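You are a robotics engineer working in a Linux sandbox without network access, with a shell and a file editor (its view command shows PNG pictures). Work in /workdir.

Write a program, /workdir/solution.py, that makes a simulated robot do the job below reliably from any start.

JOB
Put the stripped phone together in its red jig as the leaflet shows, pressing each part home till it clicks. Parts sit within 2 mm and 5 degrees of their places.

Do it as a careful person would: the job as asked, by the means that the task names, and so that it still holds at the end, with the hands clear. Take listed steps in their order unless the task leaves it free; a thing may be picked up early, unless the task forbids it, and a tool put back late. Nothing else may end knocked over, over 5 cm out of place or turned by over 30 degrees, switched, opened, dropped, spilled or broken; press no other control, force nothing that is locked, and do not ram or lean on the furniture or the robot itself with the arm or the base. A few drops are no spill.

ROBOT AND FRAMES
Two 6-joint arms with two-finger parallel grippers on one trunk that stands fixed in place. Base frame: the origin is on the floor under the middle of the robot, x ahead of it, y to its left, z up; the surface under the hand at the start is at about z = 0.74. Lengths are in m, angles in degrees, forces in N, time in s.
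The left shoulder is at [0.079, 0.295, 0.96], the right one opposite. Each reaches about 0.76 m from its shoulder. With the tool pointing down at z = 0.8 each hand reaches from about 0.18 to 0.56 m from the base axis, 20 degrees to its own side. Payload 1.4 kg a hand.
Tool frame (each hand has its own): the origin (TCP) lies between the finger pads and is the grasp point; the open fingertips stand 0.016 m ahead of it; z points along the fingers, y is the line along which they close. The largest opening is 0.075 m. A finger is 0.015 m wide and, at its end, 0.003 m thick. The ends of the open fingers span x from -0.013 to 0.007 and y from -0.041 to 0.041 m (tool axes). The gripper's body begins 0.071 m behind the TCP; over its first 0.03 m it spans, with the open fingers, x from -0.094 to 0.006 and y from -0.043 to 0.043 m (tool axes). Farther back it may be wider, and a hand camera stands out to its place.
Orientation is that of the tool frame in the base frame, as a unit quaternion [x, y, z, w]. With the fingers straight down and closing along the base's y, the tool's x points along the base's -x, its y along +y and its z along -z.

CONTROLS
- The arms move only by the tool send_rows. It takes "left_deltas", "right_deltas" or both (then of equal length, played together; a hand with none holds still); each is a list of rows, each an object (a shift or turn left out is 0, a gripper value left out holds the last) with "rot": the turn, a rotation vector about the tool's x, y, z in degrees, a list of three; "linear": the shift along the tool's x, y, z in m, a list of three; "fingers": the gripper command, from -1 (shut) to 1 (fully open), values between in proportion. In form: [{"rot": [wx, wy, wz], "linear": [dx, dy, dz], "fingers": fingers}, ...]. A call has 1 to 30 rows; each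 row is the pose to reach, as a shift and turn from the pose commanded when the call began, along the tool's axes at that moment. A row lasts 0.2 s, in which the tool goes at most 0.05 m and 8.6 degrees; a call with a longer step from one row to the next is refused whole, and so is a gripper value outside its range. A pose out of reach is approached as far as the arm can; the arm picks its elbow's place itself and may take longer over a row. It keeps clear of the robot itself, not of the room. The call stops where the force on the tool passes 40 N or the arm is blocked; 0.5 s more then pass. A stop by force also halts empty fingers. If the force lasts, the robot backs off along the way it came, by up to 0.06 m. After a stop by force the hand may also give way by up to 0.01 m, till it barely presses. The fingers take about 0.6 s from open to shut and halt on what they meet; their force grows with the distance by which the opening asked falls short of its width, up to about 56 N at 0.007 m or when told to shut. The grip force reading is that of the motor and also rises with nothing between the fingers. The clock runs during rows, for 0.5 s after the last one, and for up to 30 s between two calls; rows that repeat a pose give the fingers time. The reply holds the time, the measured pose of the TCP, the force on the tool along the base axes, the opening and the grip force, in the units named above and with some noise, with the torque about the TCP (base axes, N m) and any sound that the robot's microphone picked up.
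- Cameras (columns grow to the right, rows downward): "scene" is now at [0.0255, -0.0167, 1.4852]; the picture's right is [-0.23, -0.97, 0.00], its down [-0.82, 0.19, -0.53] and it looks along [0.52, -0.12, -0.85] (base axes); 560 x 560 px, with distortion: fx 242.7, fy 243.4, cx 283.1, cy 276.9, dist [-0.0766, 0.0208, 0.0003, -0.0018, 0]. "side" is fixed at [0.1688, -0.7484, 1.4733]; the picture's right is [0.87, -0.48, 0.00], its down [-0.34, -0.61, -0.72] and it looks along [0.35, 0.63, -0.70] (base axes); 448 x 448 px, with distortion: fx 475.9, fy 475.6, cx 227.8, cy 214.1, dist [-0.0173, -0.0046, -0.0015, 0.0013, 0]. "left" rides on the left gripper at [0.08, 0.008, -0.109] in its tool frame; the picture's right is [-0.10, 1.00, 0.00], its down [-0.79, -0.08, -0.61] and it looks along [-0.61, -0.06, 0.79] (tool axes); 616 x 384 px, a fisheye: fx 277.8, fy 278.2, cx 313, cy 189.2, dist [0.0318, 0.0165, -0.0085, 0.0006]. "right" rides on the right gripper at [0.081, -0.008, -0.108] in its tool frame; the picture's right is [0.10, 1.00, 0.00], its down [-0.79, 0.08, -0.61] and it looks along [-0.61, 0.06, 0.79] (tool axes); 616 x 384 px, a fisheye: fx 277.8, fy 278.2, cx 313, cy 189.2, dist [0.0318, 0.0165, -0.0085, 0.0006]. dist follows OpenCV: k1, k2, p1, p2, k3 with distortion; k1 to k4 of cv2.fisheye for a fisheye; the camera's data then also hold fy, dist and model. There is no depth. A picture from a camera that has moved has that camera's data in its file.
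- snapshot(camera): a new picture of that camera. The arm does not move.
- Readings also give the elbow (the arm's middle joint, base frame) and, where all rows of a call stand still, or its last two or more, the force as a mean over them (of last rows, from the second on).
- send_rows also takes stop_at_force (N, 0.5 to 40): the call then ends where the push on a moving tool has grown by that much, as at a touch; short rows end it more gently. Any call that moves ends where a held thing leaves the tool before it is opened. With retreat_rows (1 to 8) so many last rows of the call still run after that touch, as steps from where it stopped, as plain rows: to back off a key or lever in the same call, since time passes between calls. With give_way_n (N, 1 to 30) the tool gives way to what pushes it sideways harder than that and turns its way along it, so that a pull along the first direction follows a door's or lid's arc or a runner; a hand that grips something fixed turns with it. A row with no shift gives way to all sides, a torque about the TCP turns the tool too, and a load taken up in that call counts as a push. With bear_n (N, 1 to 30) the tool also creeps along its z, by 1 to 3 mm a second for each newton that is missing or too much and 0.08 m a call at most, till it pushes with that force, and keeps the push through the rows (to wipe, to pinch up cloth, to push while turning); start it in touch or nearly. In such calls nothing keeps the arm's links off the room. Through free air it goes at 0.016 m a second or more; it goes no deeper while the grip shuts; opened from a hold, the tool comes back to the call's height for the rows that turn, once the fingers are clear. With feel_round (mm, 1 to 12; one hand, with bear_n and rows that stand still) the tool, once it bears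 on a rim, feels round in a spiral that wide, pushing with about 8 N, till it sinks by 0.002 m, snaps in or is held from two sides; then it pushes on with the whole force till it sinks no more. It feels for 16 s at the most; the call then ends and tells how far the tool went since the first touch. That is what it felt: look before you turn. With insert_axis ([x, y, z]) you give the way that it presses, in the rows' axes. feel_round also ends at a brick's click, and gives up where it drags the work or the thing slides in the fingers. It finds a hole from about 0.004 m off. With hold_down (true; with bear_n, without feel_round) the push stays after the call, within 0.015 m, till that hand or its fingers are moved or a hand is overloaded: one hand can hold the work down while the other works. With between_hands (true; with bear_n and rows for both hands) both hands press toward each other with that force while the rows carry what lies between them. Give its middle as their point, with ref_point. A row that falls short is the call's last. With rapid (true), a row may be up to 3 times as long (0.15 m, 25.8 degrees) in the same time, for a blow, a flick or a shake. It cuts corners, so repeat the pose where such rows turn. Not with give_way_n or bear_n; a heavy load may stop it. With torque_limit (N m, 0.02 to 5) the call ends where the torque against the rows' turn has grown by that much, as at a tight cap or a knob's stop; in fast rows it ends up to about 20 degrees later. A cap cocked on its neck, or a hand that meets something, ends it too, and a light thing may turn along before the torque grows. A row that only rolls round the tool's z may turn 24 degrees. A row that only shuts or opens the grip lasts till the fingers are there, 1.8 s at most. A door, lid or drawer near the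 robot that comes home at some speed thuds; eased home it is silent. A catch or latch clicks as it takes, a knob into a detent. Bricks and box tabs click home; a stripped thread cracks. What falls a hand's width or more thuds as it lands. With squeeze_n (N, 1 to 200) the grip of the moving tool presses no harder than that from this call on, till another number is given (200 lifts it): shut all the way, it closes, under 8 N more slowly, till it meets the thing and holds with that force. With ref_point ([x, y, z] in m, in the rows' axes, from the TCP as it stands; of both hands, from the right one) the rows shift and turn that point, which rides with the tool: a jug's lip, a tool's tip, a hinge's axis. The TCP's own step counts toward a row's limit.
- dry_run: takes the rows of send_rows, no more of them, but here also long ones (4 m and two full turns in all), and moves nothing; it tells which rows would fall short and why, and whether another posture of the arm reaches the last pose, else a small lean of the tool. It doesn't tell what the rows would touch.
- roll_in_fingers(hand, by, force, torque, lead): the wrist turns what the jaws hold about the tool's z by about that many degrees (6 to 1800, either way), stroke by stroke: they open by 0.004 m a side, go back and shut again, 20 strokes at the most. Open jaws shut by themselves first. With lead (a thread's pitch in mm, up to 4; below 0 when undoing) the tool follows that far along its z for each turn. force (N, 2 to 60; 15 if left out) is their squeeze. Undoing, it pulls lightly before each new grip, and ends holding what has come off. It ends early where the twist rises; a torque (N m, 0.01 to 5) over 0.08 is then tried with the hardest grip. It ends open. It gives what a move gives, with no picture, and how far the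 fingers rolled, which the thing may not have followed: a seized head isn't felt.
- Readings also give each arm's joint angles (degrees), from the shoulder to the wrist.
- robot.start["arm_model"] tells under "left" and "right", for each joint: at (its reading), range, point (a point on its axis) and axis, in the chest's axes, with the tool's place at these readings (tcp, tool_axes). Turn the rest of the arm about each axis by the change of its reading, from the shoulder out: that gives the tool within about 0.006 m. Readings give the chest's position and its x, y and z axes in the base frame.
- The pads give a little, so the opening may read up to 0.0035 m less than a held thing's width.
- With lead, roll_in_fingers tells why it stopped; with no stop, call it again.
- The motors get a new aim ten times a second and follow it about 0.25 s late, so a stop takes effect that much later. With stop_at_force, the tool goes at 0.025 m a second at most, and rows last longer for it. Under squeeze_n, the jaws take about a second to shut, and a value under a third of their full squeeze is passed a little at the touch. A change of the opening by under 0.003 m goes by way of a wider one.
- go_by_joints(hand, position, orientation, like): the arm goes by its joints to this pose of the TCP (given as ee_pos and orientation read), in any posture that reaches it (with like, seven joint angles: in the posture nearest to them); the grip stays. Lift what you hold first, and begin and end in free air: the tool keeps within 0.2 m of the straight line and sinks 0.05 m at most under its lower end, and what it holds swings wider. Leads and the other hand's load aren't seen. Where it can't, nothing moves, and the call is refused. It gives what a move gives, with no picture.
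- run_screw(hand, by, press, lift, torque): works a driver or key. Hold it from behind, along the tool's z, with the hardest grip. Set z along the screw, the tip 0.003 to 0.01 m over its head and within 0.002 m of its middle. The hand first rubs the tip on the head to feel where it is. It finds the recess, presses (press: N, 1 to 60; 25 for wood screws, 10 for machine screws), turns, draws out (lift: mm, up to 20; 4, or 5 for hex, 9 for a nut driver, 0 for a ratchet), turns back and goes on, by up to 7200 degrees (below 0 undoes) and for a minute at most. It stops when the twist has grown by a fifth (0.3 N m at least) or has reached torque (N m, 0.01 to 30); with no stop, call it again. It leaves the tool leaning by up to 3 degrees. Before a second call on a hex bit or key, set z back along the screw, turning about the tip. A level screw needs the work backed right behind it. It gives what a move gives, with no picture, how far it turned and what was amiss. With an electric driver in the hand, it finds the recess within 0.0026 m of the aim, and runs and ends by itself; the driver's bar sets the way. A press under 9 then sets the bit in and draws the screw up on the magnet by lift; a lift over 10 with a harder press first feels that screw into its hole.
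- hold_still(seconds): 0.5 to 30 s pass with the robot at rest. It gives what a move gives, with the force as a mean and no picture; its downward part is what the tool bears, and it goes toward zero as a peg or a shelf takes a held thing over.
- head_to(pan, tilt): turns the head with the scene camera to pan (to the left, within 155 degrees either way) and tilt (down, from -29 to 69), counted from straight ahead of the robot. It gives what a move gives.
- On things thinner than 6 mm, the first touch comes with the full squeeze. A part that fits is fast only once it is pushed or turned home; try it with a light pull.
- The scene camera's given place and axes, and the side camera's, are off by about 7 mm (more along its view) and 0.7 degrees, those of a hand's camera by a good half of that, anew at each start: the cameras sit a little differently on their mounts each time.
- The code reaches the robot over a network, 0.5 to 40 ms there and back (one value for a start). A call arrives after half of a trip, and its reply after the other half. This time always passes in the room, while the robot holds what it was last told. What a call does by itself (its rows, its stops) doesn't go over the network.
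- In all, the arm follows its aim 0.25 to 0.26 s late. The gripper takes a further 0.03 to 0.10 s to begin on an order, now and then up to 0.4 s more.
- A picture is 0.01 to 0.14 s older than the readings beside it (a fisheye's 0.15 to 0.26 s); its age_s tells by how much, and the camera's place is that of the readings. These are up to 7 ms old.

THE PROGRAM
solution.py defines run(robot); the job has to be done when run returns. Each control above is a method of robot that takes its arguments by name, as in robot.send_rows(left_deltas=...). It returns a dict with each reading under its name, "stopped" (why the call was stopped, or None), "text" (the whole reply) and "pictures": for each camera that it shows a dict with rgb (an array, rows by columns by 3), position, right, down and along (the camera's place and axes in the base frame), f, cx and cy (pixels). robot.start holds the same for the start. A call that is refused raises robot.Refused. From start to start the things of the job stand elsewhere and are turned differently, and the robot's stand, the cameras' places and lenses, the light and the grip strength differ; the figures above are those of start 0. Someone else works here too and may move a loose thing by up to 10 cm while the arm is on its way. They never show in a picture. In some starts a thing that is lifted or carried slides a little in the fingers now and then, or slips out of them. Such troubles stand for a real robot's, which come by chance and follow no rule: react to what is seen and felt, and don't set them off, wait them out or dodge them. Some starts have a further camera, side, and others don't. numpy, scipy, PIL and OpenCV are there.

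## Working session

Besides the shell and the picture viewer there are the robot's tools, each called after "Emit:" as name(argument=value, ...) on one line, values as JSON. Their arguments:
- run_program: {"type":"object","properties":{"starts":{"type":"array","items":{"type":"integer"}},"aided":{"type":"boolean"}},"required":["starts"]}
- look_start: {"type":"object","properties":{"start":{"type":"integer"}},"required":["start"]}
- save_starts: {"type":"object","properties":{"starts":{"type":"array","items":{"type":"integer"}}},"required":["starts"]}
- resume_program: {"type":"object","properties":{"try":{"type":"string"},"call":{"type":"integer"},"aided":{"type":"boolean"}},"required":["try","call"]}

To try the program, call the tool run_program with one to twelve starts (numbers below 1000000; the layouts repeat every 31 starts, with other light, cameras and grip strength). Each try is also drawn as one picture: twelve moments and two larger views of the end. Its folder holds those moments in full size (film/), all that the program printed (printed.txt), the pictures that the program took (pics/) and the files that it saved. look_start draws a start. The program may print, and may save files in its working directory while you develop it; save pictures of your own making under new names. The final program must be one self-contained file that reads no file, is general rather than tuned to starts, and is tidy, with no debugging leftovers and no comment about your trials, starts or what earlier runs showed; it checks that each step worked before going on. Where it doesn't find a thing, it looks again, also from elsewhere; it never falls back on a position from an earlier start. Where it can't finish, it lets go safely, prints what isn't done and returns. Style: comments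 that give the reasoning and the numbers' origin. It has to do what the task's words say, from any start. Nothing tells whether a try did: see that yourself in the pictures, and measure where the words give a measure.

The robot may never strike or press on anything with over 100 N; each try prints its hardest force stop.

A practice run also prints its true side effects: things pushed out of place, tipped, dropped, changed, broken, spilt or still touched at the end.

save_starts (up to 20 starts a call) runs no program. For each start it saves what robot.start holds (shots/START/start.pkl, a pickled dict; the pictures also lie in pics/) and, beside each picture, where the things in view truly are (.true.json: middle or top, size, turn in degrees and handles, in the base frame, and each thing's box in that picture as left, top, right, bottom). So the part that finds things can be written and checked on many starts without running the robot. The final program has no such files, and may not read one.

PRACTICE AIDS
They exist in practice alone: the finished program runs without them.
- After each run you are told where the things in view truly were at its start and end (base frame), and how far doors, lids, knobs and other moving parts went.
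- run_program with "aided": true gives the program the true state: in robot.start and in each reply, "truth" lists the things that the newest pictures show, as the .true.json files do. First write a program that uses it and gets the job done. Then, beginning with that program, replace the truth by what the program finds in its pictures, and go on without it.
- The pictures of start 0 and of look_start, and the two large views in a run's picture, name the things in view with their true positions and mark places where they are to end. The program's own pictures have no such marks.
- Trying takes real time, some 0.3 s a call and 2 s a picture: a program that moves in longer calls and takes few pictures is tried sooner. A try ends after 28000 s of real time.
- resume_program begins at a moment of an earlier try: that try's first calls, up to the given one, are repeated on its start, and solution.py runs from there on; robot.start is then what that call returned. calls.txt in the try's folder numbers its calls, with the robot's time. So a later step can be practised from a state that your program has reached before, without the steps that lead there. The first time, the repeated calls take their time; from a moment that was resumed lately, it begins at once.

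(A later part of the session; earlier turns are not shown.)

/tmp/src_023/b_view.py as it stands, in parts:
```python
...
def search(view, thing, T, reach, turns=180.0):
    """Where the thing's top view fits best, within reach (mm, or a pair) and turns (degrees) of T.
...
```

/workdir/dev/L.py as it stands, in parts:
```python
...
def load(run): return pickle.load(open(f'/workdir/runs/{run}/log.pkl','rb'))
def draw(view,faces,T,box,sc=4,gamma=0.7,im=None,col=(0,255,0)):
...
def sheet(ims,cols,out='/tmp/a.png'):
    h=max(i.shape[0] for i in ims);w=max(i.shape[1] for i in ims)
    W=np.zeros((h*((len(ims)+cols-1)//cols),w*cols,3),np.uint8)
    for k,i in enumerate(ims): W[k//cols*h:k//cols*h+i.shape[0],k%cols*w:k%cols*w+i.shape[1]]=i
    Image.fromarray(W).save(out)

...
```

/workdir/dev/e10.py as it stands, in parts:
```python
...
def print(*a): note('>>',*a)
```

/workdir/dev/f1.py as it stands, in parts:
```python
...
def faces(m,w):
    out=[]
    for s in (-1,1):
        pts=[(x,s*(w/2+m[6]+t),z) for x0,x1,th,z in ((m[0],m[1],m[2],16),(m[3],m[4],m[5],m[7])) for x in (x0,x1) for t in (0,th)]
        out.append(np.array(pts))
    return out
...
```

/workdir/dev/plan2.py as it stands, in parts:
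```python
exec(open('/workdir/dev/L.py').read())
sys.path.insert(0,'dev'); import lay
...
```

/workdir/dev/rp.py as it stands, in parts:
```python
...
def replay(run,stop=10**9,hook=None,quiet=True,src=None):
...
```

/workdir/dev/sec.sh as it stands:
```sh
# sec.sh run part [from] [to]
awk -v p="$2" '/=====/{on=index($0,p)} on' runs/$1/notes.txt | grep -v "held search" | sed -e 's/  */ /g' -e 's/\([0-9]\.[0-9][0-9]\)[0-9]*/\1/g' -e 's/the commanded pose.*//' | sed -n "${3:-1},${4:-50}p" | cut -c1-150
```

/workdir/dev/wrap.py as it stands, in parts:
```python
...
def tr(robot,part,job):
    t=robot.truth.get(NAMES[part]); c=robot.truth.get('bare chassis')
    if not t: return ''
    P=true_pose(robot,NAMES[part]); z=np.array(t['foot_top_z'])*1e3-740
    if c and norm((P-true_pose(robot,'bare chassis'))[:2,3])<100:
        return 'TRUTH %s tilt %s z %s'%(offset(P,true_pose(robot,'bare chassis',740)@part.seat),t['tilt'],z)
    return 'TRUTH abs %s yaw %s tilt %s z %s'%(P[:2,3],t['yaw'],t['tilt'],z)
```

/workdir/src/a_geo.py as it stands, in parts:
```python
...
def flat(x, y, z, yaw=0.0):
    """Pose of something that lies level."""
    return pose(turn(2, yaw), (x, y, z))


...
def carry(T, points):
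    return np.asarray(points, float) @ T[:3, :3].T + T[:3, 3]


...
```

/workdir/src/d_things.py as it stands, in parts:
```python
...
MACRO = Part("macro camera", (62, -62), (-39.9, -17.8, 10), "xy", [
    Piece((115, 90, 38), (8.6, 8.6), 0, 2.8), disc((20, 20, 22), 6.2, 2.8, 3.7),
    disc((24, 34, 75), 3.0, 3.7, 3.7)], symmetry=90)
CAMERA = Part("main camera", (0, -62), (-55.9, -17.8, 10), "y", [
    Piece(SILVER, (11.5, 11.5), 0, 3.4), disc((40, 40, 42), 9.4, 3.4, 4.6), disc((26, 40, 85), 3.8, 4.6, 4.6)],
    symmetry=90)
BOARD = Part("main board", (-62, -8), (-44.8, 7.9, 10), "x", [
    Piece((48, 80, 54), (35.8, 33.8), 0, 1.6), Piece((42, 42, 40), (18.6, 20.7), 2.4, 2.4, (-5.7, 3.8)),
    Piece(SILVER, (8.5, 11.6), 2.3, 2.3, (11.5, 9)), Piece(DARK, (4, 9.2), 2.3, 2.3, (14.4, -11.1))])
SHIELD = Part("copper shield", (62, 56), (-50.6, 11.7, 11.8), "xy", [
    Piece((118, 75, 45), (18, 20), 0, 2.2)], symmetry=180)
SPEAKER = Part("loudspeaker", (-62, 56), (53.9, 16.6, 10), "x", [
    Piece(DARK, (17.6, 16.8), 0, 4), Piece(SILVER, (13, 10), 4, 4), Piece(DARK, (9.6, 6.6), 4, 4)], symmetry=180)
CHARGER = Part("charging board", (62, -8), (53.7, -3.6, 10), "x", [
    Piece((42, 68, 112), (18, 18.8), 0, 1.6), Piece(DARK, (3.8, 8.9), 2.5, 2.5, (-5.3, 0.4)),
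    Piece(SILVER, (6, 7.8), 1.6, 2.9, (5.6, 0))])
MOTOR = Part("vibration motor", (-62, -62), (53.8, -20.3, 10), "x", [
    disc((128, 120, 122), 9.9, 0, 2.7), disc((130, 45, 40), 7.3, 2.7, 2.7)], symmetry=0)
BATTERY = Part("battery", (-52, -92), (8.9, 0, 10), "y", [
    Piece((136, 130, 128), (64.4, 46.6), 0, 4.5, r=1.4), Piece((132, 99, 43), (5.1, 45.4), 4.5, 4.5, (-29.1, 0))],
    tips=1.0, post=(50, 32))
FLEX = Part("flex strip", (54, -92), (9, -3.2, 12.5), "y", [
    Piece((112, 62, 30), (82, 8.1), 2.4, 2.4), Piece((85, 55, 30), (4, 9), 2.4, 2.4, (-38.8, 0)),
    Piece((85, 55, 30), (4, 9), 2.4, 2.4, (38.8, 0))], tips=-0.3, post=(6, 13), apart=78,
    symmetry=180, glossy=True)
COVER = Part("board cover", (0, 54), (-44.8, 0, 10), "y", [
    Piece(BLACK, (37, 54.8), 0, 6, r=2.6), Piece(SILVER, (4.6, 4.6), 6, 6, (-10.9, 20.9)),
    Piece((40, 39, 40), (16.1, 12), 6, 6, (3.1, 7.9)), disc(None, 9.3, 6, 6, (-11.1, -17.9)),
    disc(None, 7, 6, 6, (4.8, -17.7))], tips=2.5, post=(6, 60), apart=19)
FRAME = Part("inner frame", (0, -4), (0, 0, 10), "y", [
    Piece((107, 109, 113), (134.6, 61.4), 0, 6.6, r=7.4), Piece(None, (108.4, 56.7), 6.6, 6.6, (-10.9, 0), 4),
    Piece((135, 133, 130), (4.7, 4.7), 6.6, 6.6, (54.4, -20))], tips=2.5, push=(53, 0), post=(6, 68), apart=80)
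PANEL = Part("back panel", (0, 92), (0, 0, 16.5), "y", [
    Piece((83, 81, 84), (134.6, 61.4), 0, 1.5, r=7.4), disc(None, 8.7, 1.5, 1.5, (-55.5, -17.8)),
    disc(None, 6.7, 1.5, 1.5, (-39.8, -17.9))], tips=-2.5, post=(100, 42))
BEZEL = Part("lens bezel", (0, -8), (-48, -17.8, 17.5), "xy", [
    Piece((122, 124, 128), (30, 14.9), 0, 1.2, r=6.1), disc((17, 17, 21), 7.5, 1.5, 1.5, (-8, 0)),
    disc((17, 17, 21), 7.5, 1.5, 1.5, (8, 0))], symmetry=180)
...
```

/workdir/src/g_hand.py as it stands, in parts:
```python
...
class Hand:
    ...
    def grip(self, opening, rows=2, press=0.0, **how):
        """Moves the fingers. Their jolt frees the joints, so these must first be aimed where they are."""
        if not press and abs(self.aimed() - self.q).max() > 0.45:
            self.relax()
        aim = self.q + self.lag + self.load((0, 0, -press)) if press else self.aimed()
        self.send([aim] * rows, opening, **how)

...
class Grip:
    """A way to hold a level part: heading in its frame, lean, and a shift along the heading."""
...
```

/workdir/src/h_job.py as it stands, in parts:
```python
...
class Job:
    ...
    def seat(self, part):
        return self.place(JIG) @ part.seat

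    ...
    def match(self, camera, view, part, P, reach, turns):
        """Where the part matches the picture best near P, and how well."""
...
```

```bash
cd /workdir; sh dev/sec.sh 025_start14 frame 1 90 | grep -v "pick miss"
```

```text
 ===== ['inner frame'] 596 2416.2 10
 stage inner frame [ 573.29 -416.57 753. ] -118.54 Grip(0, -24, -10)
 look 598 right ['large rest'] innov [-0.47 0.9 -0.23]
 locate inner frame 0.54 [-0. 0. -2.05]
 fit [-0.49 -0.44 -0.12] 13.0 tilt [0. 0.31] TRUTH abs [ 574. -394.] yaw -116.0 tilt 0 z [13. 19.]
 closed 61.40 19.2 [ 0.01 0.07 0.33 -0.16 0.19 -0.06]
 in hand [-9.24 -0.3 1.53 0.1 -0.46 -0.05] [0.11 0.03 0.12 0.15 0.2 0.06] 61.40
 look 603 right ['jig'] innov [ 0.1 -0.85 -1.3 ]
 miss [-8.31 0.38 11.6 0.45 -0.63 -0.13] [ 1.3 -0.8 0.4] TRUTH [2. 1. 0.] tilt 0 z [21. 28.]
 miss [ 1.03 0.02 6.64 0.06 -0.17 -0.09] [ 1.4 -0.5 1. ] 
 miss [ 0.3 0.54 8.35 0.08 -0.14 -0.01] [2.7 0.2 0.5] 
 in hand [-5.33 -0.37 1.99 0. -0.84 -0.13] [0.03 0.03 0.11 0.14 0.16 0.04] 61.40
 look 607 right ['jig'] innov [-0.5 0.99 -0.36]
 miss [ 4.43 -0.31 8.11 -0.17 -0.44 -0.07] [-2.1 0.5 0.1] TRUTH [11. 0. 0.] tilt 1 z [17. 25.]
 miss [-0.06 -1.15 6.28 -0.31 -0.03 0.38] [ 0.5 -0.9 -0.4] 
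 miss [-0.86 1.12 9.17 0.4 -0.09 0.2 ] [-0.2 -0.3 1.1] 
 miss [ 0.35 -0.13 5.9 -0.25 -0.02 -0.14] [-3.7 -0.4 0.3] 
 in hand [-2.52 -0.38 1.95 -0.07 -0.61 -0.2 ] [0.07 0.03 0.11 0.15 0.15 0.04] 61.40
 look 612 right ['jig'] innov [ 0.24 -0.9 0.01]
 miss [ 4.24 0.73 7.14 -0.32 0.2 -0.29] [-6.6 -0.8 0. ] TRUTH [8. 1. 0.] tilt 1 z [15. 25.]
 miss [-0.71 1.76 9.76 0.38 0.14 0.19] [-0.3 -0.8 0.5] 
 miss [-0.49 0.37 8.9 -0.12 0.12 0.16] [-1.5 -0.7 1.1] 
 miss [-0.02 0.21 5.71 -0.01 -0.04 -0.13] [-0.3 -0.3 1.2] 
 in hand [-7.53 -0.23 1.5 0.08 0.44 -0.01] [0.09 0.03 0.1 0.14 0.15 0.04] 61.40
 look 617 right ['jig'] innov [-0.17 0.1 -0.24]
 miss [-5.13 0.44 5.21 0.26 1.19 -0.01] [-0.7 0.1 0.5] TRUTH [3. 1. 0.] tilt 2 z [13. 23.]
 miss [-0.38 0.69 9.08 0.16 0.11 -0.24] [ 1.3 -0.7 0.6] 
 miss [ 0.14 -0.58 6.95 0.01 0.09 -0.12] [-1.7 -0.2 0.6] 
 in hand [-4. -0.31 1.75 0.14 0.33 -0.04] [0.03 0.03 0.1 0.14 0.14 0.04] 61.40
 look 621 right ['jig'] innov [ 0.04 0.24 -0. ]
 miss [ 4.16 -0.5 7.74 0.16 -0.07 -0.17] [ 0.1 -0.1 0. ] TRUTH [9. 0. 0.] tilt 1 z [16. 24.]
 miss [ 0.57 -0.05 6.43 0.09 -0.22 0.18] [-4.7 -1.2 1.6] 
 miss [ 0.17 0.14 7.14 0.07 -0.22 0.02] [-0.3 0.3 1.1] 
 opened [ 0.25 -0.16 6.61 0.14 -0.14 0. ]
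 look 628 right ['jig'] innov [ 0.09 -1.35 0.4 ]
 locate inner frame 0.8 [ 3.58 -0. -0. ]
 fit [ 3.72 0.15 -0.12] 12.0 tilt [0. 1.31] TRUTH [6. 0. 0.] tilt 3 z [10. 23.]
 lies [ 3.96 0.3 -0.12]
 stage inner frame [ 588.09 -167.3 752. ] -92.35 Grip(0, -24, -10)
 look 630 right ['jig'] innov [-0.22 0.04 -1.03]
 locate inner frame 0.7 [-0. 0. -0.]
 fit [ 1.2 -0.02 -0.04] 12.0 tilt [0. 2.05] TRUTH [6. 0. 0.] tilt 3 z [10. 23.]
 closed 61.6 17.2 [-1.7 -1.36 1.36 -0. 0.04 -0.07]
 in hand [-5.96 0.26 1.03 0.1 4.93 0.48] [0.11 0.03 0.1 0.14 0.15 0.04] 61.6
 look 642 right ['jig'] innov [-0.19 -0.06 -0.24]
 miss [-5.87 -0.87 8.66 -0.09 4.72 0.6 ] [-2.4 0. -0.6] TRUTH [ 1. -1. 0.] tilt 3 z [17. 30.]
 miss [ 0.61 0.15 6.63 -0.19 0.09 -0. ] [-4.2 -1. 1.5] 
 in hand [-3.39 -0.31 2.75 0.22 2.31 -0.3 ] [0.04 0.03 0.1 0.14 0.14 0.04] 61.6
 look 645 right ['jig'] innov [-0.31 0.05 -0.02]
 miss [ 3.25 0.54 9.25 0.16 -2.42 -0.73] [0.9 0. 0.2] TRUTH [ 8. 1. -1.] tilt 2 z [17. 28.]
 miss [-1.14 1.19 10.28 0.26 0.15 -0.15] [-0.3 -0.4 1.2] 
 miss [ 0.78 -0.32 5.84 -0.06 0.14 -0.07] [-2.8 -1. 0.7] 
 miss [-0.26 0.15 7.39 0.07 -0.12 0.14] [ 0.2 -0.8 0.6] 
 in hand [-1.81 -0.34 2.78 -0. 2.57 -0.35] [0.03 0.03 0.1 0.14 0.14 0.04] 61.6
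 look 650 right ['jig'] innov [ 0.12 -0.12 -0.29]
 miss [ 1.63 0.48 7.61 0. 0.15 -0.01] [-0.6 -1.1 0.7] TRUTH [5. 1. 0.] tilt 1 z [16. 25.]
 miss [-0.14 0.68 7.48 0.22 -0.02 0.19] [-0.8 -0.4 0.4] 
 miss [ 0.29 -1.14 6.12 -0.49 -0.03 -0.15] [-3.4 0.4 0.9] 
 miss [ 0.23 1.08 9.88 0.25 0.08 -0.07] [ 0.3 -0.2 0.8] 
 miss [0.16 0.74 7.41 0.19 0.31 0.11] [ 0.7 -0.2 0.1] 
 miss [ 0.25 0.05 7.74 0.15 0. -0.22] [ 1. -0.3 0.3] 
 in hand [-8.56 -0.26 2.99 0.1 3.05 -0.18] [0.1 0.03 0.1 0.14 0.17 0.05] 61.6
 look 657 right ['jig'] innov [-0.09 0.44 -0.18]
 miss [-6.15 -0.32 6.15 0.16 0.57 0.01] [ 1.5 0.2 -1.1] TRUTH [4. 0. 0.] tilt 1 z [15. 23.]
 miss [ 0.18 -0.03 6.11 0.05 -0.03 -0.13] [-2.3 -1.3 1. ] 
 in hand [-5.45 -0.26 2.71 0.31 2.94 -0.25] [0.02 0.02 0.09 0.14 0.14 0.04] 61.6
 look 660 right ['jig'] innov [ 0.22 -0.09 -0.09]
 miss [ 3.56 0.6 6.4 0.39 -0.04 -0.21] [ 1.6 -0.5 -0.3] TRUTH [10. 1. 0.] tilt 1 z [15. 23.]
 miss [ 0.17 -0.66 6.84 -0.03 -0.2 0.05] [-1.6 0.4 0.2] 
 miss [ 0.84 0.22 8.2 0.01 0.21 -0.04] [0.7 0.4 1.2] 
 miss [-0.21 -0.4 6.71 -0.13 0.05 -0.01] [ 0.2 -0.3 0.3] 
 opened [-0.48 -0.51 6.17 -0.06 0.29 -0.02]
 look 669 right ['jig'] innov [-0.16 -0.99 0.33]
 locate inner frame 0.8 [ 5.38 -0. -0. ]
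 fit [ 6.18 -0.12 0.04] 15.5 tilt [0.82 2.45] TRUTH [7. 0. 0.] tilt 3 z [10. 23.]
 lies [ 6.12 -0.4 0. ]
 stage inner frame [ 587.28 -169.43 755.52] -92.24 None
 relay right 1 Grip(0, -24, 0)
 look 671 right ['jig'] innov [ 0.33 0.17 -0.68]
 locate inner frame 0.78 [-1.4 0.25 -0. ]
```

```bash
cd /workdir; cat > dev/v13.py <<'E'
# v13.py run first last : in-hand fits drawn
exec(open('/workdir/dev/L.py').read()); sys.path.insert(0,'/workdir/dev'); import rp,os
run,a,b=sys.argv[1],int(sys.argv[2]),int(sys.argv[3]); ims=[]
def hook(G,R):
    old=G['Job'].measure_hold
    def mh(self,view,grip,held):
        U=old(self,view,grip,held)
        if a<=R.i<=b:
            im=draw(view,grip.part.faces,self.right.in_camera@U,(0,0,616,384),1); im=draw(view,grip.part.faces[1:],self.right.in_camera@held,(0,0,616,384),1,im=im,col=(255,255,0)); im[view.free<.5]=(im[view.free<.5]*0.7+(60,0,0)).clip(0,255)
            cv2.putText(im,'%d'%(R.i),(5,20),0,.6,(255,255,0)); ims.append(im); ims.append(view.rgb.astype(np.uint8))
        return U
    G['Job'].measure_hold=mh
rp.replay(run,b+2,hook)
sheet(ims,2)
E
time python3 dev/v13.py 025_start14 600 608
```

```text
Still running in the background as job /tmp/bash_jobs.1000/835b45a5e63b (pid 8777).
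```

View /tmp/a.png

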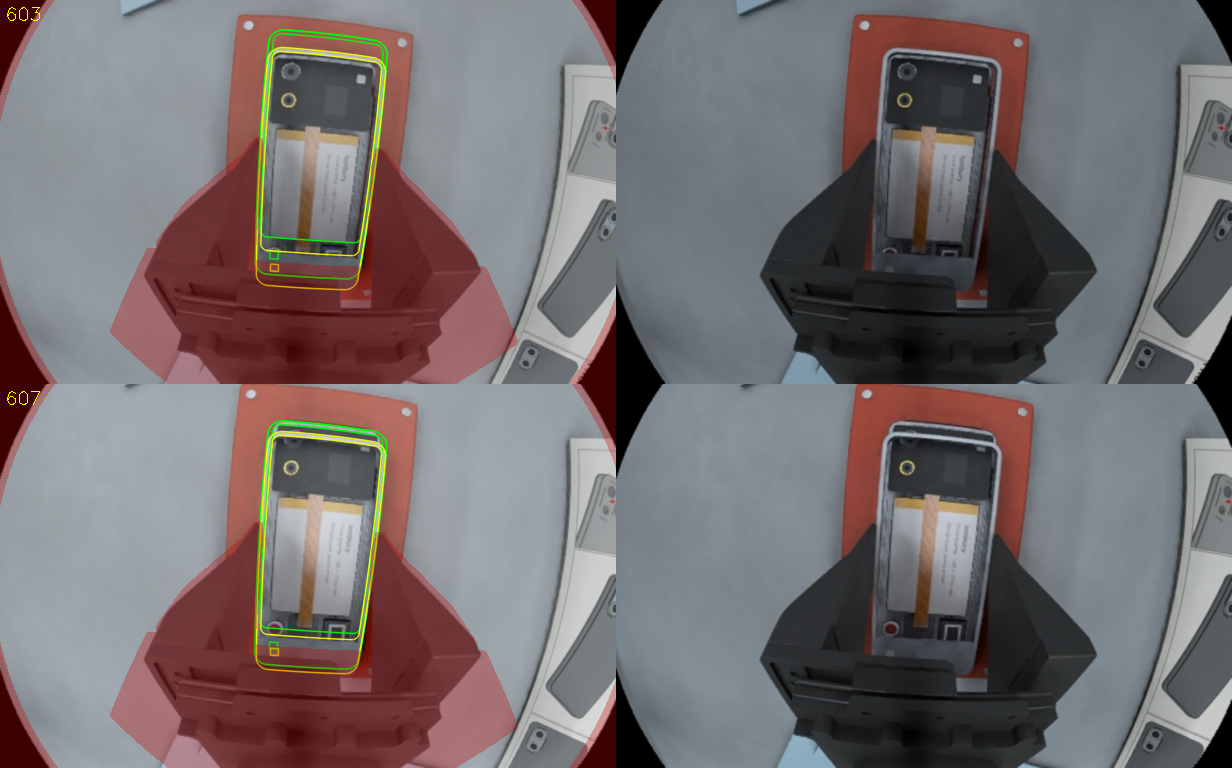

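```bash
cd /workdir; cat > dev/outl.py <<'E'
import glob,re,sys,numpy as np,collections
def arr(s): return np.array([float(x) for x in s.split()])
tot=collections.Counter(); bad=collections.defaultdict(list)
for run in sys.argv[1:]:
  for f in sorted(glob.glob('/workdir/runs/%s_start*/notes.txt'%run)):
    part=grip=hs=ih=None
    for l in open(f):
        m=re.search(r"===== \['(.*?)'",l)
        if m: part=m.group(1)
        m=re.search(r'stage .* (Grip.*)',l)
        if m: grip=m.group(1)
        m=re.search(r'held search (\S+) \[(.*?)\]',l)
        if m: hs=(round(float(m.group(1)),2),arr(m.group(2))[:2])
        m=re.search(r'in hand \[(.*?)\]',l)
        if m: ih=arr(m.group(1))
        m=re.search(r' miss \[(.*?)\] \[.*?\] TRUTH \[(.*?)\] tilt (\d+)',l)
        if m:
            e=arr(m.group(1))[:2]-arr(m.group(2))[:2]; tot[part]+=1
            if abs(e).max()>2.0: bad[part].append((f.split('/')[3],grip,hs,ih[:3],e.round(1)))
for p in tot:
    print(p,tot[p],len(bad[p]))
    for b in bad[p][:9]: print('    ',*b)
E
python3 dev/outl.py 023 025
```

```text
macro camera 48 0
main camera 37 2
     025_start25 Grip(180, 36, 0) (0.46, array([3.75, 0.25])) [3.71 0.19 0.07] [ 2.8 -0.5]
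     025_start25 Grip(180, 36, 0) (0.43, array([3.75, 0.  ])) [3.67 0.09 0.19] [ 2.1 -0.3]
main board 55 2
     023_start17 Grip(90, 24, 0) (0.64, array([-0.  , -4.92])) [-0.11 -4.79 -0.1 ] [ 0.5 -3.2]
     023_start17 Grip(90, 24, 0) (0.65, array([-0.  , -4.92])) [-0.16 -4.36 -0.11] [ 0.6 -3.3]
copper shield 41 12
     023_start17 Grip(90, 24, 0) (0.76, array([ 0.25, -2.5 ])) [ 0.06 -2.53  0.04] [-0.2 -2.3]
     023_start20 Grip(90, 20, 0) (0.76, array([ 0.25, -1.5 ])) [ 0.11 -1.44  0.02] [ 0.3 -2.2]
     023_start26 Grip(90, 20, 0) (0.75, array([ 0.25, -1.25])) [-0.05 -1.38 -0.06] [ 0.3 -2.3]
     023_start26 Grip(90, 20, 0) (0.73, array([ 0. , -1.5])) [ 0.07 -1.42  0.06] [ 0.8 -2.3]
     023_start26 Grip(90, 20, 0) (0.74, array([ 0.5 , -1.25])) [ 0.09 -1.35 -0.07] [ 0.6 -2.5]
     025_start0 Grip(90, 4, 0) (0.53, array([ 0.25, -1.25])) [ 0.12 -0.49  0.33] [0.1 2.2]
     025_start28 Grip(180, 0, 0) (0.53, array([-1.5, -0. ])) [-1.72 -0.    0.12] [-2.9 -0.1]
     025_start28 Grip(180, 0, 0) (0.58, array([-1.75, -0.5 ])) [-2.07 -0.03  0.18] [-2.6  0.3]
     025_start4 Grip(90, 28, 0) (0.69, array([ 0.25, -3.  ])) [ 0.01 -2.97  0.04] [ 0.1 -2.9]
loudspeaker 41 5
     025_start2 Grip(90, 4, 0) (0.23, array([-0.5 , -4.25])) [-0.03 -4.02  0.09] [-0.8 -3.4]
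     025_start2 Grip(90, 4, 0) (0.26, array([ 0.25, -3.75])) [-0.01 -3.85 -0.06] [-0.7 -2. ]
     025_start2 Grip(90, 4, 0) (0.22, array([-0.25, -5.5 ])) [-0.27 -4.76  0.37] [-0.9 -2.8]
     025_start2 Grip(90, 4, 0) (0.27, array([-0.25, -3.75])) [-0.34 -4.1  -0.13] [-1.  -2.3]
     025_start28 Grip(90, 0, 0) (0.65, array([0., 0.])) [0.09 0.12 0.09] [-2.2 -0.8]
charging board 33 1
     025_start28 Grip(90, 0, 0) (0.57, array([-0.5,  0.5])) [-0.35  0.37  0.01] [-2.2 -1.7]
vibration motor 33 2
     025_start28 Grip(90, 20, 0) (0.67, array([-0.25, -1.5 ])) [ 0.02 -1.45  0.05] [-1.7 -2.8]
     025_start28 Grip(90, 20, 0) (0.6, array([ 0., -1.])) [ 0.02 -0.98  0.02] [-1.8 -2.3]
battery 43 1
     025_start0 Grip(180, -4, 10) (0.71, array([ 0.98, -0.49])) [ 0.85 -0.17  0.86] [-2.6  0.7]
flex strip 32 1
     025_start9 Grip(180, 0, -10) (0.42, array([1.54, 0.  ])) [ 0.63  0.08 -0.32] [-0.8  2.3]
board cover 39 1
     025_start9 Grip(180, 0, 0) (0.69, array([0., 0.])) [0.2  0.05 0.01] [-1.   2.5]
inner frame 80 31
     023_start16 Grip(180, -8, 0) (0.87, array([0.9, 0. ])) [0.68 0.03 1.43] [-4.3  4.7]
     023_start16 Grip(180, -8, 0) (0.81, array([0., 0.])) [ 0.49 -0.1   3.5 ] [ 1.  -2.8]
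     025_start14 Grip(0, -24, -10) (0.3, array([-7.17,  0.  ])) [-9.24 -0.3   1.53] [-10.3  -0.6]
     025_start14 Grip(0, -24, -10) (0.34, array([-6.27,  0.  ])) [-5.33 -0.37  1.99] [-6.6 -0.3]
     025_start14 Grip(0, -24, -10) (0.3, array([-6.27,  0.  ])) [-2.52 -0.38  1.95] [-3.8 -0.3]
     025_start14 Grip(0, -24, -10) (0.3, array([-7.17,  0.  ])) [-7.53 -0.23  1.5 ] [-8.1 -0.6]
     025_start14 Grip(0, -24, -10) (0.31, array([-6.27,  0.  ])) [-4.   -0.31  1.75] [-4.8 -0.5]
     025_start14 Grip(0, -24, -10) (0.21, array([-8.07,  0.  ])) [-5.96  0.26  1.03] [-6.9  0.1]
     025_start14 Grip(0, -24, -10) (0.32, array([-6.27,  0.  ])) [-3.39 -0.31  2.75] [-4.8 -0.5]
back panel 33 1
     025_start9 Grip(180, -8, 10) (0.71, array([0., 0.])) [ 1.21 -0.01  1.53] [-0.3  2. ]
lens bezel 48 1
     025_start9 Grip(90, 0, 0) (0.67, array([ 0. , -0.5])) [-0.07 -0.41  0.21] [-0.3  2.1]
```

```bash
cd /workdir; cat > dev/fin.py <<'E'
import glob,re,sys,numpy as np,collections
def arr(s): return np.array([float(x) for x in s.split()])
E=collections.defaultdict(list); N=collections.defaultdict(list)
for run in sys.argv[1:]:
  for f in sorted(glob.glob('/workdir/runs/%s_start*/notes.txt'%run)):
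    for sec in open(f).read().split('=====')[1:]:
        m=re.match(r" \['(.*?)'",sec)
        if not m: continue
        h=re.findall(r"HOME\? \[.*'snap'\] TRUTH \[(.*?)\] tilt (\d+)",sec)
        l=re.findall(r'lies \[(.*?)\]',sec)
        if h and int(h[-1][1])<20: E[m.group(1)].append((f.split('/')[3],arr(h[-1][0]),arr(l[-1]) if l else None))
        if 'DROP' not in sec and 'Setback' not in sec: N[m.group(1)].append(sec.count('opened'))
for p,v in E.items():
    e=np.array([x[1] for x in v]); d=np.hypot(e[:,0],e[:,1])
    print('%-16s n=%d mean %s sd %s max %.1f lay-ins %.2f'%(p,len(e),e[:,:2].mean(0).round(1),e[:,:2].std(0).round(1),d.max(),np.mean(N[p])),[(x[0][2:],x[1].round(1).tolist(),x[2] is not None and x[2].round(1).tolist()) for x,k in zip(v,d) if k>1.9])
E
python3 dev/fin.py 022 023 025
```

```text
macro camera     n=29 mean [-0.2 -0.2] sd [0.2 0. ] max 0.6 lay-ins 1.04 []
main camera      n=28 mean [-0.3 -0.2] sd [0.3 0. ] max 0.8 lay-ins 1.00 []
main board       n=28 mean [-0.4  0.1] sd [0.3 0. ] max 0.8 lay-ins 1.05 []
copper shield    n=25 mean [-0.6  0.3] sd [0.5 0. ] max 1.4 lay-ins 1.05 []
loudspeaker      n=25 mean [0.3 0.4] sd [0.3 0. ] max 0.8 lay-ins 1.00 []
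charging board   n=25 mean [ 0.5 -0.2] sd [0.2 0.4] max 0.9 lay-ins 1.00 []
vibration motor  n=23 mean [ 0.4 -0.4] sd [0.2 0.5] max 1.0 lay-ins 1.00 []
battery          n=26 mean [0.1 0. ] sd [0. 0.] max 0.1 lay-ins 1.52 []
flex strip       n=21 mean [0.  0.2] sd [0. 0.] max 0.2 lay-ins 1.06 []
board cover      n=24 mean [-0.4  0. ] sd [0.3 0. ] max 0.8 lay-ins 1.00 []
inner frame      n=22 mean [ 0.  -0.1] sd [0.2 0.3] max 1.4 lay-ins 1.43 []
back panel       n=21 mean [ 0. -0.] sd [0.2 0.2] max 1.4 lay-ins 1.00 []
lens bezel       n=19 mean [ 0.2 -0.4] sd [0.4 0.6] max 2.5 lay-ins 1.08 [('2_start5', [1.2, -2.2, 0.0], [0.8, 0.8, -0.2])]
```

```bash
cd /workdir; sh dev/sec.sh 022_start5 bezel 1 60 | tail -22; grep -h "HOME" runs/02[235]_start*/notes.txt | awk '{print}' | grep "z \[17\|z \[18" | sed 's/  */ /g' | cut -c1-90 | sort | uniq -c | sort -rn | head -20
```

```text
 locate lens bezel 0.85 [-5. 0.5 0. ]
 fit [-4.91 0.39 0.71] 0.0 TRUTH abs [367. -87.] yaw -137.0 tilt 0 z [0. 2.]
 pick miss [ 0.5 1.32 0.03 0.11 -0.07 -0.12] [-0.2 0.9 5.5]
 closed 28.9 17.1 [ 0.49 3.41 0.32 -0.25 -0.4 0.11]
 in hand [-0.07 1.01 -0.03 -0.01 -0.01 -0.04] [0.04 0.16 0.13 0.2 0.14 0.29] 28.9
 look 383 right ['jig'] innov [-0.18 -1.68 -0.74]
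 miss [ 1.35 1.34 8.8 -0.23 0.02 -0.01] [ 0. -1. 1.1] TRUTH [0.2 0.8 0. ] tilt 1 z [26. 29.]
 miss [-0.4 0.34 5.74 0.13 0.01 0.09] [ 0.8 -0.8 1.1] 
 miss [-0.12 1.12 5.53 0.01 0.28 -0.09] [-0.9 1.1 1.5] 
 miss [ 0.22 -1.28 4.03 -0.23 -0.09 0.07] [-0.3 -0.3 1. ] 
 miss [-0.42 0.01 3.12 0. -0.01 0.2 ] [-0.4 0.1 0.3] 
 in hand [-0.07 0.85 0.15 -0.16 -0.02 0.07] [0.04 0.16 0.12 0.21 0.14 0.29] 28.9
 look 389 right ['jig'] innov [-0.27 -0.25 0.14]
 miss [ 0.24 -0.07 3.53 -0.21 0.01 0.26] [ 0.1 0.2 -1. ] TRUTH [-0.8 -0.2 0. ] tilt 0 z [21. 23.]
 opened [ 0.64 -0.08 3.83 -0.21 0. 0.26]
 look 394 right ['jig'] innov [ 0.42 -2.34 -1.38]
 locate lens bezel 0.88 [ 0.5 0.5 -0. ]
 fit [ 0.55 0.85 -0.49] 19.5 TRUTH [-0.8 -0.2 0. ] tilt 0 z [20. 22.]
 lies [ 0.76 0.79 -0.23]
 [396 send_rows] ['heard: snap']
 touch [-0.62 -1.54 -1.3 ] [-0.9 -1. 3.4] lean 4
 HOME? ['snap'] TRUTH [ 1.2 -2.2 0. ] tilt 0 z [19. 21.]
     16  HOME? ['snap'] TRUTH [0. 0. 0.] tilt 0 z [17. 19.]
      1  HOME? [] TRUTH [0. 0.8 0. ] tilt 0 z [17. 19.]
      1  HOME? [] TRUTH [-1. -0.2 1. ] tilt 0 z [17. 19.]
      1  HOME? [] TRUTH [ 0. -1. 0.] tilt 0 z [17. 19.]
      1  HOME? ['snap'] TRUTH [0. 0. 3.] tilt 0 z [17. 19.]
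      1  HOME? ['snap'] TRUTH [0. 0. 1.] tilt 0 z [17. 19.]
      1  HOME? ['snap'] TRUTH [0. 0. 0.] tilt 2 z [17. 21.]
      1  HOME? ['snap'] TRUTH [ 1. -1. 0.] tilt 1 z [17. 20.]
      1  HOME? ['snap', 'snap'] TRUTH [0. 0. 0.] tilt 0 z [17. 19.]
```

```bash
cd /workdir; ls runs/022_start5 runs/023_start1; cat > dev/endtruth.py <<'E'
exec(open('/workdir/dev/L.py').read())
NAMES={MACRO:'macro camera',CAMERA:'main camera',BOARD:'green main board',SHIELD:'copper shield',SPEAKER:'black loudspeaker',CHARGER:'blue charging board',MOTOR:'vibration motor',BATTERY:'white phone battery',FLEX:'orange flex strip',COVER:'black board cover',FRAME:'silver inner frame',PANEL:'grey back panel',BEZEL:'twin lens bezel'}
for run in sys.argv[1:]:
    L=load(run); h=[]
    for i,(t,r,c) in enumerate(L):
        for x in r.get('truth') or []:
            if x['name']=='twin lens bezel': h.append((i,c and c[0],x['centre'],x['yaw'],x['tilt'],x['foot_top_z']))
    print(run,len(L)); [print(*x) for x in h[-5:]]
E
python3 dev/endtruth.py 022_start5; tail -5 runs/022_start5/printed.txt
```

```text
runs/022_start5:
calls.txt
film
film.png
log.pkl
notes.txt
pics
printed.txt
solution.py

runs/023_start1:
calls.txt
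film
film.png
log.pkl
notes.txt
pics
printed.txt
solution.py
022_start5 400
395 send_rows [0.51, -0.041, 0.761] -90.0 0 [0.76, 0.762]
396 send_rows [0.509, -0.042, 0.76] -90.0 0 [0.759, 0.761]
397 send_rows [0.508, -0.043, 0.76] -90.0 0 [0.759, 0.761]
398 send_rows [0.508, -0.043, 0.76] -90.0 0 [0.759, 0.761]
399 send_rows [0.508, -0.043, 0.76] -90.0 0 [0.759, 0.761]
All parts have clicked home.
```

```bash
cd /workdir; cat > dev/fin2.py <<'E'
exec(open('/workdir/dev/L.py').read())
import collections
NAMES={MACRO:'macro camera',CAMERA:'main camera',BOARD:'green main board',SHIELD:'copper shield',SPEAKER:'black loudspeaker',CHARGER:'blue charging board',MOTOR:'vibration motor',BATTERY:'white phone battery',FLEX:'orange flex strip',COVER:'black board cover',FRAME:'silver inner frame',PANEL:'grey back panel',BEZEL:'twin lens bezel'}
C=collections.defaultdict(lambda:collections.defaultdict(list))
for run in sys.argv[1:]:
  for d in sorted(glob.glob('/workdir/runs/%s_start*'%run)):
    try: L=load(d.split('/')[-1])
    except Exception: continue
    T={}
    for t,r,c in L:
        for x in r.get('truth') or []: T[x['name']]=x
    ch=T['bare chassis']
    for p,n in NAMES.items():
        if n not in T: continue
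        x=T[n]; d3=np.round(1e3*(np.array(x['centre'])-ch['centre'])).astype(int)
        if abs(d3[:2]-carry(flat(0,0,0,-90),p.seat[:3,3])[:2]).max()<6: C[p.name][(*d3[:2].tolist(),*[round(1e3*z-740) for z in x['foot_top_z']],round(x['yaw']),x['tilt'])].append(d.split('/')[-1][1:].replace('_start','_'))
    del L
for p,v in C.items():
    print(p,[(k,len(r) if len(r)>2 else r) for k,r in sorted(v.items(),key=lambda kv:-len(kv[1]))])
E
python3 dev/fin2.py 022 023 025
```

```text
macro camera [((-18, 40, 10, 15, -90, 0), 20), ((-18, 40, 10, 15, -89, 0), 4), ((-18, 40, 10, 15, -91, 0), ['22_14']), ((-18, 40, 10, 15, -88, 0), ['22_17']), ((-18, 40, 12, 16, -90, 1), ['22_20']), ((-18, 40, 10, 15, 90, 0), ['25_28']), ((-18, 40, 11, 16, -90, 2), ['25_9'])]
main camera [((-18, 56, 10, 15, -90, 0), 16), ((-18, 56, 10, 15, -91, 0), 6), ((-18, 56, 10, 15, -89, 0), ['22_2', '23_20']), ((-18, 56, 10, 15, -88, 0), ['22_1']), ((-18, 56, 11, 17, -91, 1), ['22_20']), ((-18, 56, 10, 15, -92, 0), ['23_25']), ((-18, 56, 11, 16, -89, 2), ['25_9'])]
main board [((8, 45, 10, 14, -90, 0), 17), ((8, 45, 10, 14, -91, 0), 7), ((8, 45, 10, 14, -89, 0), ['25_14', '25_2']), ((8, 45, 11, 15, -90, 1), ['22_20']), ((8, 45, 11, 15, -90, 2), ['25_9'])]
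copper shield [((12, 51, 13, 15, -90, 0), 15), ((12, 51, 13, 15, -91, 0), 5), ((12, 51, 13, 15, -89, 0), ['23_1', '23_16']), ((12, 51, 14, 16, -89, 1), ['22_20']), ((12, 50, 13, 15, -89, 0), ['25_28']), ((12, 51, 14, 17, -91, 2), ['25_9'])]
loudspeaker [((17, -54, 10, 15, -90, 0), 17), ((17, -54, 10, 15, -89, 0), 5), ((17, -54, 13, 17, -90, 1), ['22_20']), ((17, -54, 10, 15, -83, 0), ['22_6']), ((17, -54, 10, 15, -88, 0), ['23_3']), ((18, -55, 10, 16, -1, 176), ['25_2']), ((17, -54, 12, 17, -90, 2), ['25_9'])]
charging board [((-4, -54, 10, 13, -90, 0), 10), ((-3, -54, 10, 13, -90, 0), 7), ((-4, -54, 10, 13, -89, 0), 3), ((-3, -54, 10, 13, -89, 0), ['23_20', '23_6']), ((-4, -54, 8, 11, -90, 0), ['22_20']), ((-4, -54, 10, 13, -91, 0), ['25_12']), ((-3, -54, 11, 14, -90, 2), ['25_9'])]
vibration motor [((-21, -54, 10, 14, -90, 0), 3), ((-21, -54, 10, 14, -89, 0), ['22_25', '25_19']), ((-21, -54, 10, 14, -88, 0), ['22_3', '23_17']), ((-21, -54, 10, 14, -92, 0), ['22_6', '23_3']), ((-21, -54, 10, 14, -91, 0), ['23_26', '25_14']), ((-21, -54, 10, 14, -82, 0), ['22_1']), ((-21, -55, 10, 14, -88, 0), ['22_17']), ((-21, -54, 10, 14, -86, 0), ['22_2']), ((-21, -54, 13, 16, -92, 1), ['22_20']), ((-20, -54, 10, 14, -89, 0), ['22_5']), ((-21, -54, 10, 14, -93, 0), ['23_1']), ((-20, -54, 10, 14, -90, 0), ['23_20']), ((-20, -54, 10, 14, -91, 0), ['23_6']), ((-20, -54, 10, 14, -86, 0), ['25_0']), ((-20, -54, 10, 14, -85, 0), ['25_2']), ((-21, -54, 10, 14, -73, 0), ['25_25']), ((-20, -54, 10, 14, -74, 0), ['25_28'])]
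battery [((0, -9, 10, 15, -90, 0), 22), ((0, -9, 10, 15, -89, 0), ['23_3', '25_2']), ((0, -9, 13, 19, -90, 1), ['22_20']), ((0, -9, 11, 17, -90, 2), ['25_9'])]
flex strip [((-3, -9, 13, 15, -90, 0), 18), ((-3, -9, 13, 15, -89, 0), ['22_17', '23_16']), ((-5, -12, 8, 15, -92, 3), ['22_20']), ((-3, -9, 14, 16, -90, 2), ['25_9'])]
board cover [((0, 45, 10, 17, -90, 0), 16), ((0, 45, 10, 17, -91, 0), 5), ((0, 45, 10, 17, -94, 0), ['22_1']), ((0, 45, 10, 17, -89, 0), ['23_17']), ((0, 45, 11, 18, -90, 2), ['25_9'])]
inner frame [((0, 0, 10, 17, -90, 0), 19), ((-1, 0, 10, 18, -91, 1), ['22_17']), ((0, 0, 10, 17, -89, 0), ['23_6']), ((0, 0, 10, 17, -91, 0), ['25_0']), ((0, 0, 12, 18, -91, 0), ['25_25']), ((0, 0, 10, 19, -90, 2), ['25_9'])]
back panel [((0, 0, 17, 19, -90, 0), 17), ((-1, 0, 17, 20, -90, 1), ['22_17']), ((0, 0, 17, 19, -87, 0), ['22_5']), ((0, 0, 18, 20, -92, 0), ['25_25']), ((0, 0, 17, 21, -90, 2), ['25_9'])]
lens bezel [((-18, 48, 19, 21, -90, 0), 13), ((-19, 48, 19, 21, -90, 0), ['22_1']), ((-19, 47, 19, 21, -90, 1), ['22_17']), ((-20, 47, 19, 21, -90, 0), ['22_5']), ((-18, 48, 19, 21, -89, 0), ['25_0']), ((-18, 49, 17, 19, -89, 0), ['25_19']), ((-17, 47, 17, 19, -90, 0), ['25_2']), ((-17, 48, 19, 21, -90, 0), ['25_28']), ((-18, 46, 17, 19, -90, 0), ['25_4']), ((-18, 48, 19, 21, 90, 2), ['25_9'])]
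```

```bash
cd /workdir; cat > dev/chas.py <<'E'
exec(open('/workdir/dev/L.py').read())
for run in sys.argv[2:]:
    L=load(run); last=None
    for i,(t,r,c) in enumerate(L):
        for x in r.get('truth') or []:
            if x['name']==sys.argv[1]:
                k=(x['centre'],x['yaw'],x['tilt'],x['foot_top_z'])
                if k!=last: print(run,i,c and c[0],*k,r.get('heard') or '')
                last=k
E
python3 dev/chas.py 'bare chassis' 025_start9 | tail -22;  python3 dev/chas.py 'silver inner frame' 025_start25 | tail -8; sh dev/sec.sh 025_start25 frame 1 60 | tail -14
```

```text
025_start9 0 None [0.478, -0.24, 0.75] -90.0 0 [0.748, 0.752] 
025_start9 425 send_rows [0.48, -0.24, 0.751] -90.0 2 [0.748, 0.754] 
025_start9 447 send_rows [0.479, -0.24, 0.751] -90.0 2 [0.748, 0.754] 
025_start9 448 send_rows [0.48, -0.24, 0.751] -90.0 2 [0.748, 0.754] 
025_start9 574 send_rows [0.479, -0.24, 0.751] -90.0 2 [0.748, 0.754] 
025_start25 618 send_rows [0.579, -0.141, 0.755] -90.0 1 [0.75, 0.759] 
025_start25 619 send_rows [0.578, -0.14, 0.755] -92.0 1 [0.751, 0.759] 
025_start25 620 send_rows [0.579, -0.141, 0.755] -90.0 0 [0.752, 0.758] 
025_start25 640 send_rows [0.578, -0.141, 0.755] -90.0 3 [0.75, 0.76] 
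025_start25 642 send_rows [0.579, -0.141, 0.755] -90.0 3 [0.75, 0.76] 
025_start25 643 send_rows [0.579, -0.141, 0.754] -90.0 1 [0.75, 0.759] 
025_start25 644 send_rows [0.578, -0.14, 0.755] -92.0 1 [0.75, 0.759] 
025_start25 645 send_rows [0.578, -0.14, 0.755] -91.0 0 [0.752, 0.758] 
 in hand [-1.47 -0.2 1.87 -0.11 -0.47 -0.29] [0.02 0.01 0.04 0.11 0.07 0.02] 61.40
 look 490 right ['jig'] innov [0.19 0.46 0.02]
 miss [ 0.15 -0.57 6.07 0.07 -0.08 0.1 ] [-2.7 -0.2 1.1] TRUTH [ 1. -1. 0.] tilt 0 z [15. 22.]
 opened [ 0.05 -0.47 6.27 0.07 -0.08 0.1 ]
 look 494 right ['jig'] innov [-0.06 -1.31 0.6 ]
 locate inner frame 0.88 [ 0. -0. -0.]
 fit [ 0.57 0.06 -0. ] 12.0 tilt [0. 0.24] TRUTH [ 1. -1. 0.] tilt 0 z [12. 18.]
 lies [ 0.74 -0.52 0.09]
 look 496 right ['jig', 'large rest'] innov [-0.2 -0.01 -0.24]
 touch [-1.29 -0.78 -2.85] [-0.4 0.8 3. ] lean 1
 [498 send_rows] ['heard: snap']
 press 4 [-0.79 -0.9 -3.56] [ 3.4 -0.5 8. ]
 HOME? ['snap'] TRUTH [0. 0. 0.] tilt 0 z [10. 17.]
 RESULT inner frame False True TRUTH [0. 0. 0.] tilt 0 z [10. 17.]
```

```bash
cd /workdir; sh dev/sec.sh 025_start9 flex 1 70 | grep -v "relay.*None" | cut -c1-135
```

```text
 ===== ['flex strip'] 402 997.0 8
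 stage flex strip [ 353. -514.08 753. ] -115.46 Grip(180, 0, -10)
 look 405 right ['large rest'] innov [1.51 0.77 0.3 ]
 locate flex strip 0.65 [1.03 0. 0. ]
 fit [ 0.13 0.05 -0.16] 13.0 tilt [0. 0.4] TRUTH abs [ 379. -507.] yaw -114.0 tilt 0 z [13. 15.]
 pick miss [-0.16 -0.12 -0.31 -0.1 -0.19 0.09] [-1.3 0.7 0.6]
 pick miss [-0.15 0.18 -0.94 -0.2 -0.25 0.1 ] [ 0.2 1. -0.4]
 closed 7.0 27.4 [ 0.09 0.51 -0.84 -0.2 -0.25 0.16]
 DROP flex strip right 11 [0.49, -0.25, 0.81]
 >> Setback: the right arm stopped: FAKE drop.
 look 417 right ['jig', 'large rest'] innov [-0.55 0.2 -0.09]
 hunt [ 458.9 -354.42 748.15] -98 6 0.79 TRUTH abs [ 481. -345.] yaw -95.0 tilt 5 z [ 5. 14.]
 stage flex strip [ 458.9 -354.42 748.15] -97.55 False
 relay right 1 Grip(0, 0, 0)
 look 420 right ['jig', 'large rest'] innov [ 0.4 -0.31 0.71]
 locate flex strip 0.71 [-0. 0. 0.]
 fit [-0.6 -0.31 0.78] 8.3 tilt [5.57 4.69] TRUTH abs [ 481. -345.] yaw -95.0 tilt 5 z [ 5. 14.]
 pick miss [-0.97 -2.66 6.48 0.91 -0.59 -0.04] [-1.4 0.5 1.3]
 pick miss [-1.29 -2.45 5.78 0.83 -0.51 0.28] [0.1 0.3 0.8]
 pick miss [-1.1 -2.3 3.7 0.36 -0.47 0.02] [0. 0.2 0.3]
 closed 7.4 27.2 [-2.5 -3.34 7.99 0.64 -0.98 0.02]
 spot [310. -75.] 135.0 71.45 Grip(180, 0, -10)
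 stage flex strip [310.82 -72.79 740. ] 135.04 Grip(180, 0, -10)
 look 431 right [] innov [0. 0. 0.]
 locate flex strip 0.57 [3.09 0. 0. ]
 fit [2.12 0.35 0.12] 0.0 tilt [0. 0.2] TRUTH abs [323. -69.] yaw 137.0 tilt 0 z [0. 2.]
 pick miss [-0.1 0.64 -1.86 0.01 0.31 0.08] [ 0.6 -1.6 7.9]
 pick miss [-0.1 0.64 -1.86 0.01 0.31 0.08] [ 0.6 -1.6 7.9]
 closed 6.4 42.9 [-0.35 1.1 -2.11 -0.07 0.1 0.07]
 in hand [ 0.63 0.06 -0.4 0. 1.04 -0.14] [0.21 0.09 0.35 0.15 0.36 0.19] 6.4
 look 436 right ['jig'] innov [ 0.17 0.96 -0.42]
 miss [-1.07 0.96 7.23 -0.13 1.35 -0.08] [ 0.5 -1.2 2. ] TRUTH [ 0. -0.8 0. ] tilt 0 z [21. 23.]
 miss [ 0.22 0.56 3.58 0.23 0.03 -0.1 ] [-1.5 -0.6 1.3] 
 in hand [ 0.63 0.08 -0.32 0. 0.96 -0.15] [0.22 0.09 0.35 0.15 0.34 0.19] 6.4
 look 439 right ['jig'] innov [-0.07 0.94 -0.58]
 miss [ 0.15 0.54 3.76 0.22 -0. -0.08] [-0.6 0.9 0.5] TRUTH [ 1. -1.8 0. ] tilt 1 z [16. 21.]
 opened [ 0.34 0.65 3.76 0.23 -0.01 -0.16]
 look 443 right ['jig'] innov [ 0.1 -0.57 0.42]
 locate flex strip 0.52 [ -7.21 3.09 -14. ]
 fit [ -1.5 1.95 -16.32] 14.5 tilt [0. 0.25] TRUTH [ 0. 0.2 -16. ] tilt 2 z [15. 18.]
 lies [ -1.34 2.49 -16.4 ]
 stage flex strip [ 458.15 -257.35 754.5 ] -108.19 Grip(180, 0, -10)
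 look 445 right ['jig'] innov [0.45 0.12 0.02]
 locate flex strip 0.73 [1.03 0. 0. ]
 fit [ 1.19 0.36 -0.01] 14.5 tilt [0. 0.25] TRUTH [ 0. 0.2 -16. ] tilt 2 z [15. 18.]
 pick miss [-0.56 1.02 -0.15 0.04 0.09 -0.04] [-2. -1. 3.2]
 pick miss [-0.56 1.02 -0.15 0.04 0.09 -0.04] [-2. -1. 3.2]
 closed 6.8 41.9 [-0.63 -0.81 -0.26 0.63 0.25 -0.06]
 in hand [-0.83 0.06 0. -0. 2.06 -0.06] [0.21 0.1 0.35 0.15 0.29 0.19] 6.8
 look 449 right ['jig'] innov [-0.66 0.68 -0.65]
 miss [-2.22 -0.87 6.46 -0.05 2.18 -0.18] [ 1.5 -0.4 1.3] TRUTH [-1. -2.8 0. ] tilt 2 z [19. 23.]
 miss [ 0.37 -0.33 3.97 0.03 -0.14 -0. ] [-0.8 -1.2 0.1] 
 in hand [-0.81 0.06 -0.08 0. 2.12 -0.14] [0.2 0.09 0.35 0.15 0.33 0.19] 6.8
 look 452 right ['jig'] innov [ 0.35 0.71 -0.2 ]
 miss [ 0.71 0.06 4.07 0.1 -0.13 -0.03] [ 0. -0.3 -1.4] TRUTH [ 1. -1.8 0. ] tilt 2 z [16. 20.]
 opened [ 0.53 -0.04 4.17 0.1 -0.14 -0.03]
 look 456 right ['jig'] innov [ 0.3 -0.6 0.41]
 locate flex strip 0.65 [ 0. -0. 0.]
 fit [-0.19 -0.07 0.09] 14.5 tilt [0. 0.25] TRUTH [ 1. -1.8 0. ] tilt 2 z [15. 18.]
 lies [ 0.52 -0.02 0.06]
 touch [-0.5 1.41 -2.17] [1.5 1.4 3.8] lean 0
 press 4 [-1.04 2.17 -3.08] [-0.6 0.2 6.8]
 press 6 [-0.94 2.57 -3.38] [1.6 0. 8.6]
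 press 9 [-1.84 2.32 -4.1 ] [ 1. 0.3 10.9]
 press 13 [-2.02 2.9 -5.35] [ 0.9 0.5 13.3]
 look 465 right ['jig'] innov [-0.24 -0.15 0.06]
 locate flex strip 0.66 [ 1.03 -2.06 0. ]
 fit [ 0.79 -1.72 -0.38] 14.5 tilt [0. 0.17] TRUTH [ 2. -3.8 0. ] tilt 2 z [14. 16.]
 lies [ 1.31 -1.73 -0.31]
 stage flex strip [ 453.87 -259.85 754.5 ] -92.10 Grip(180, 0, -10)
```

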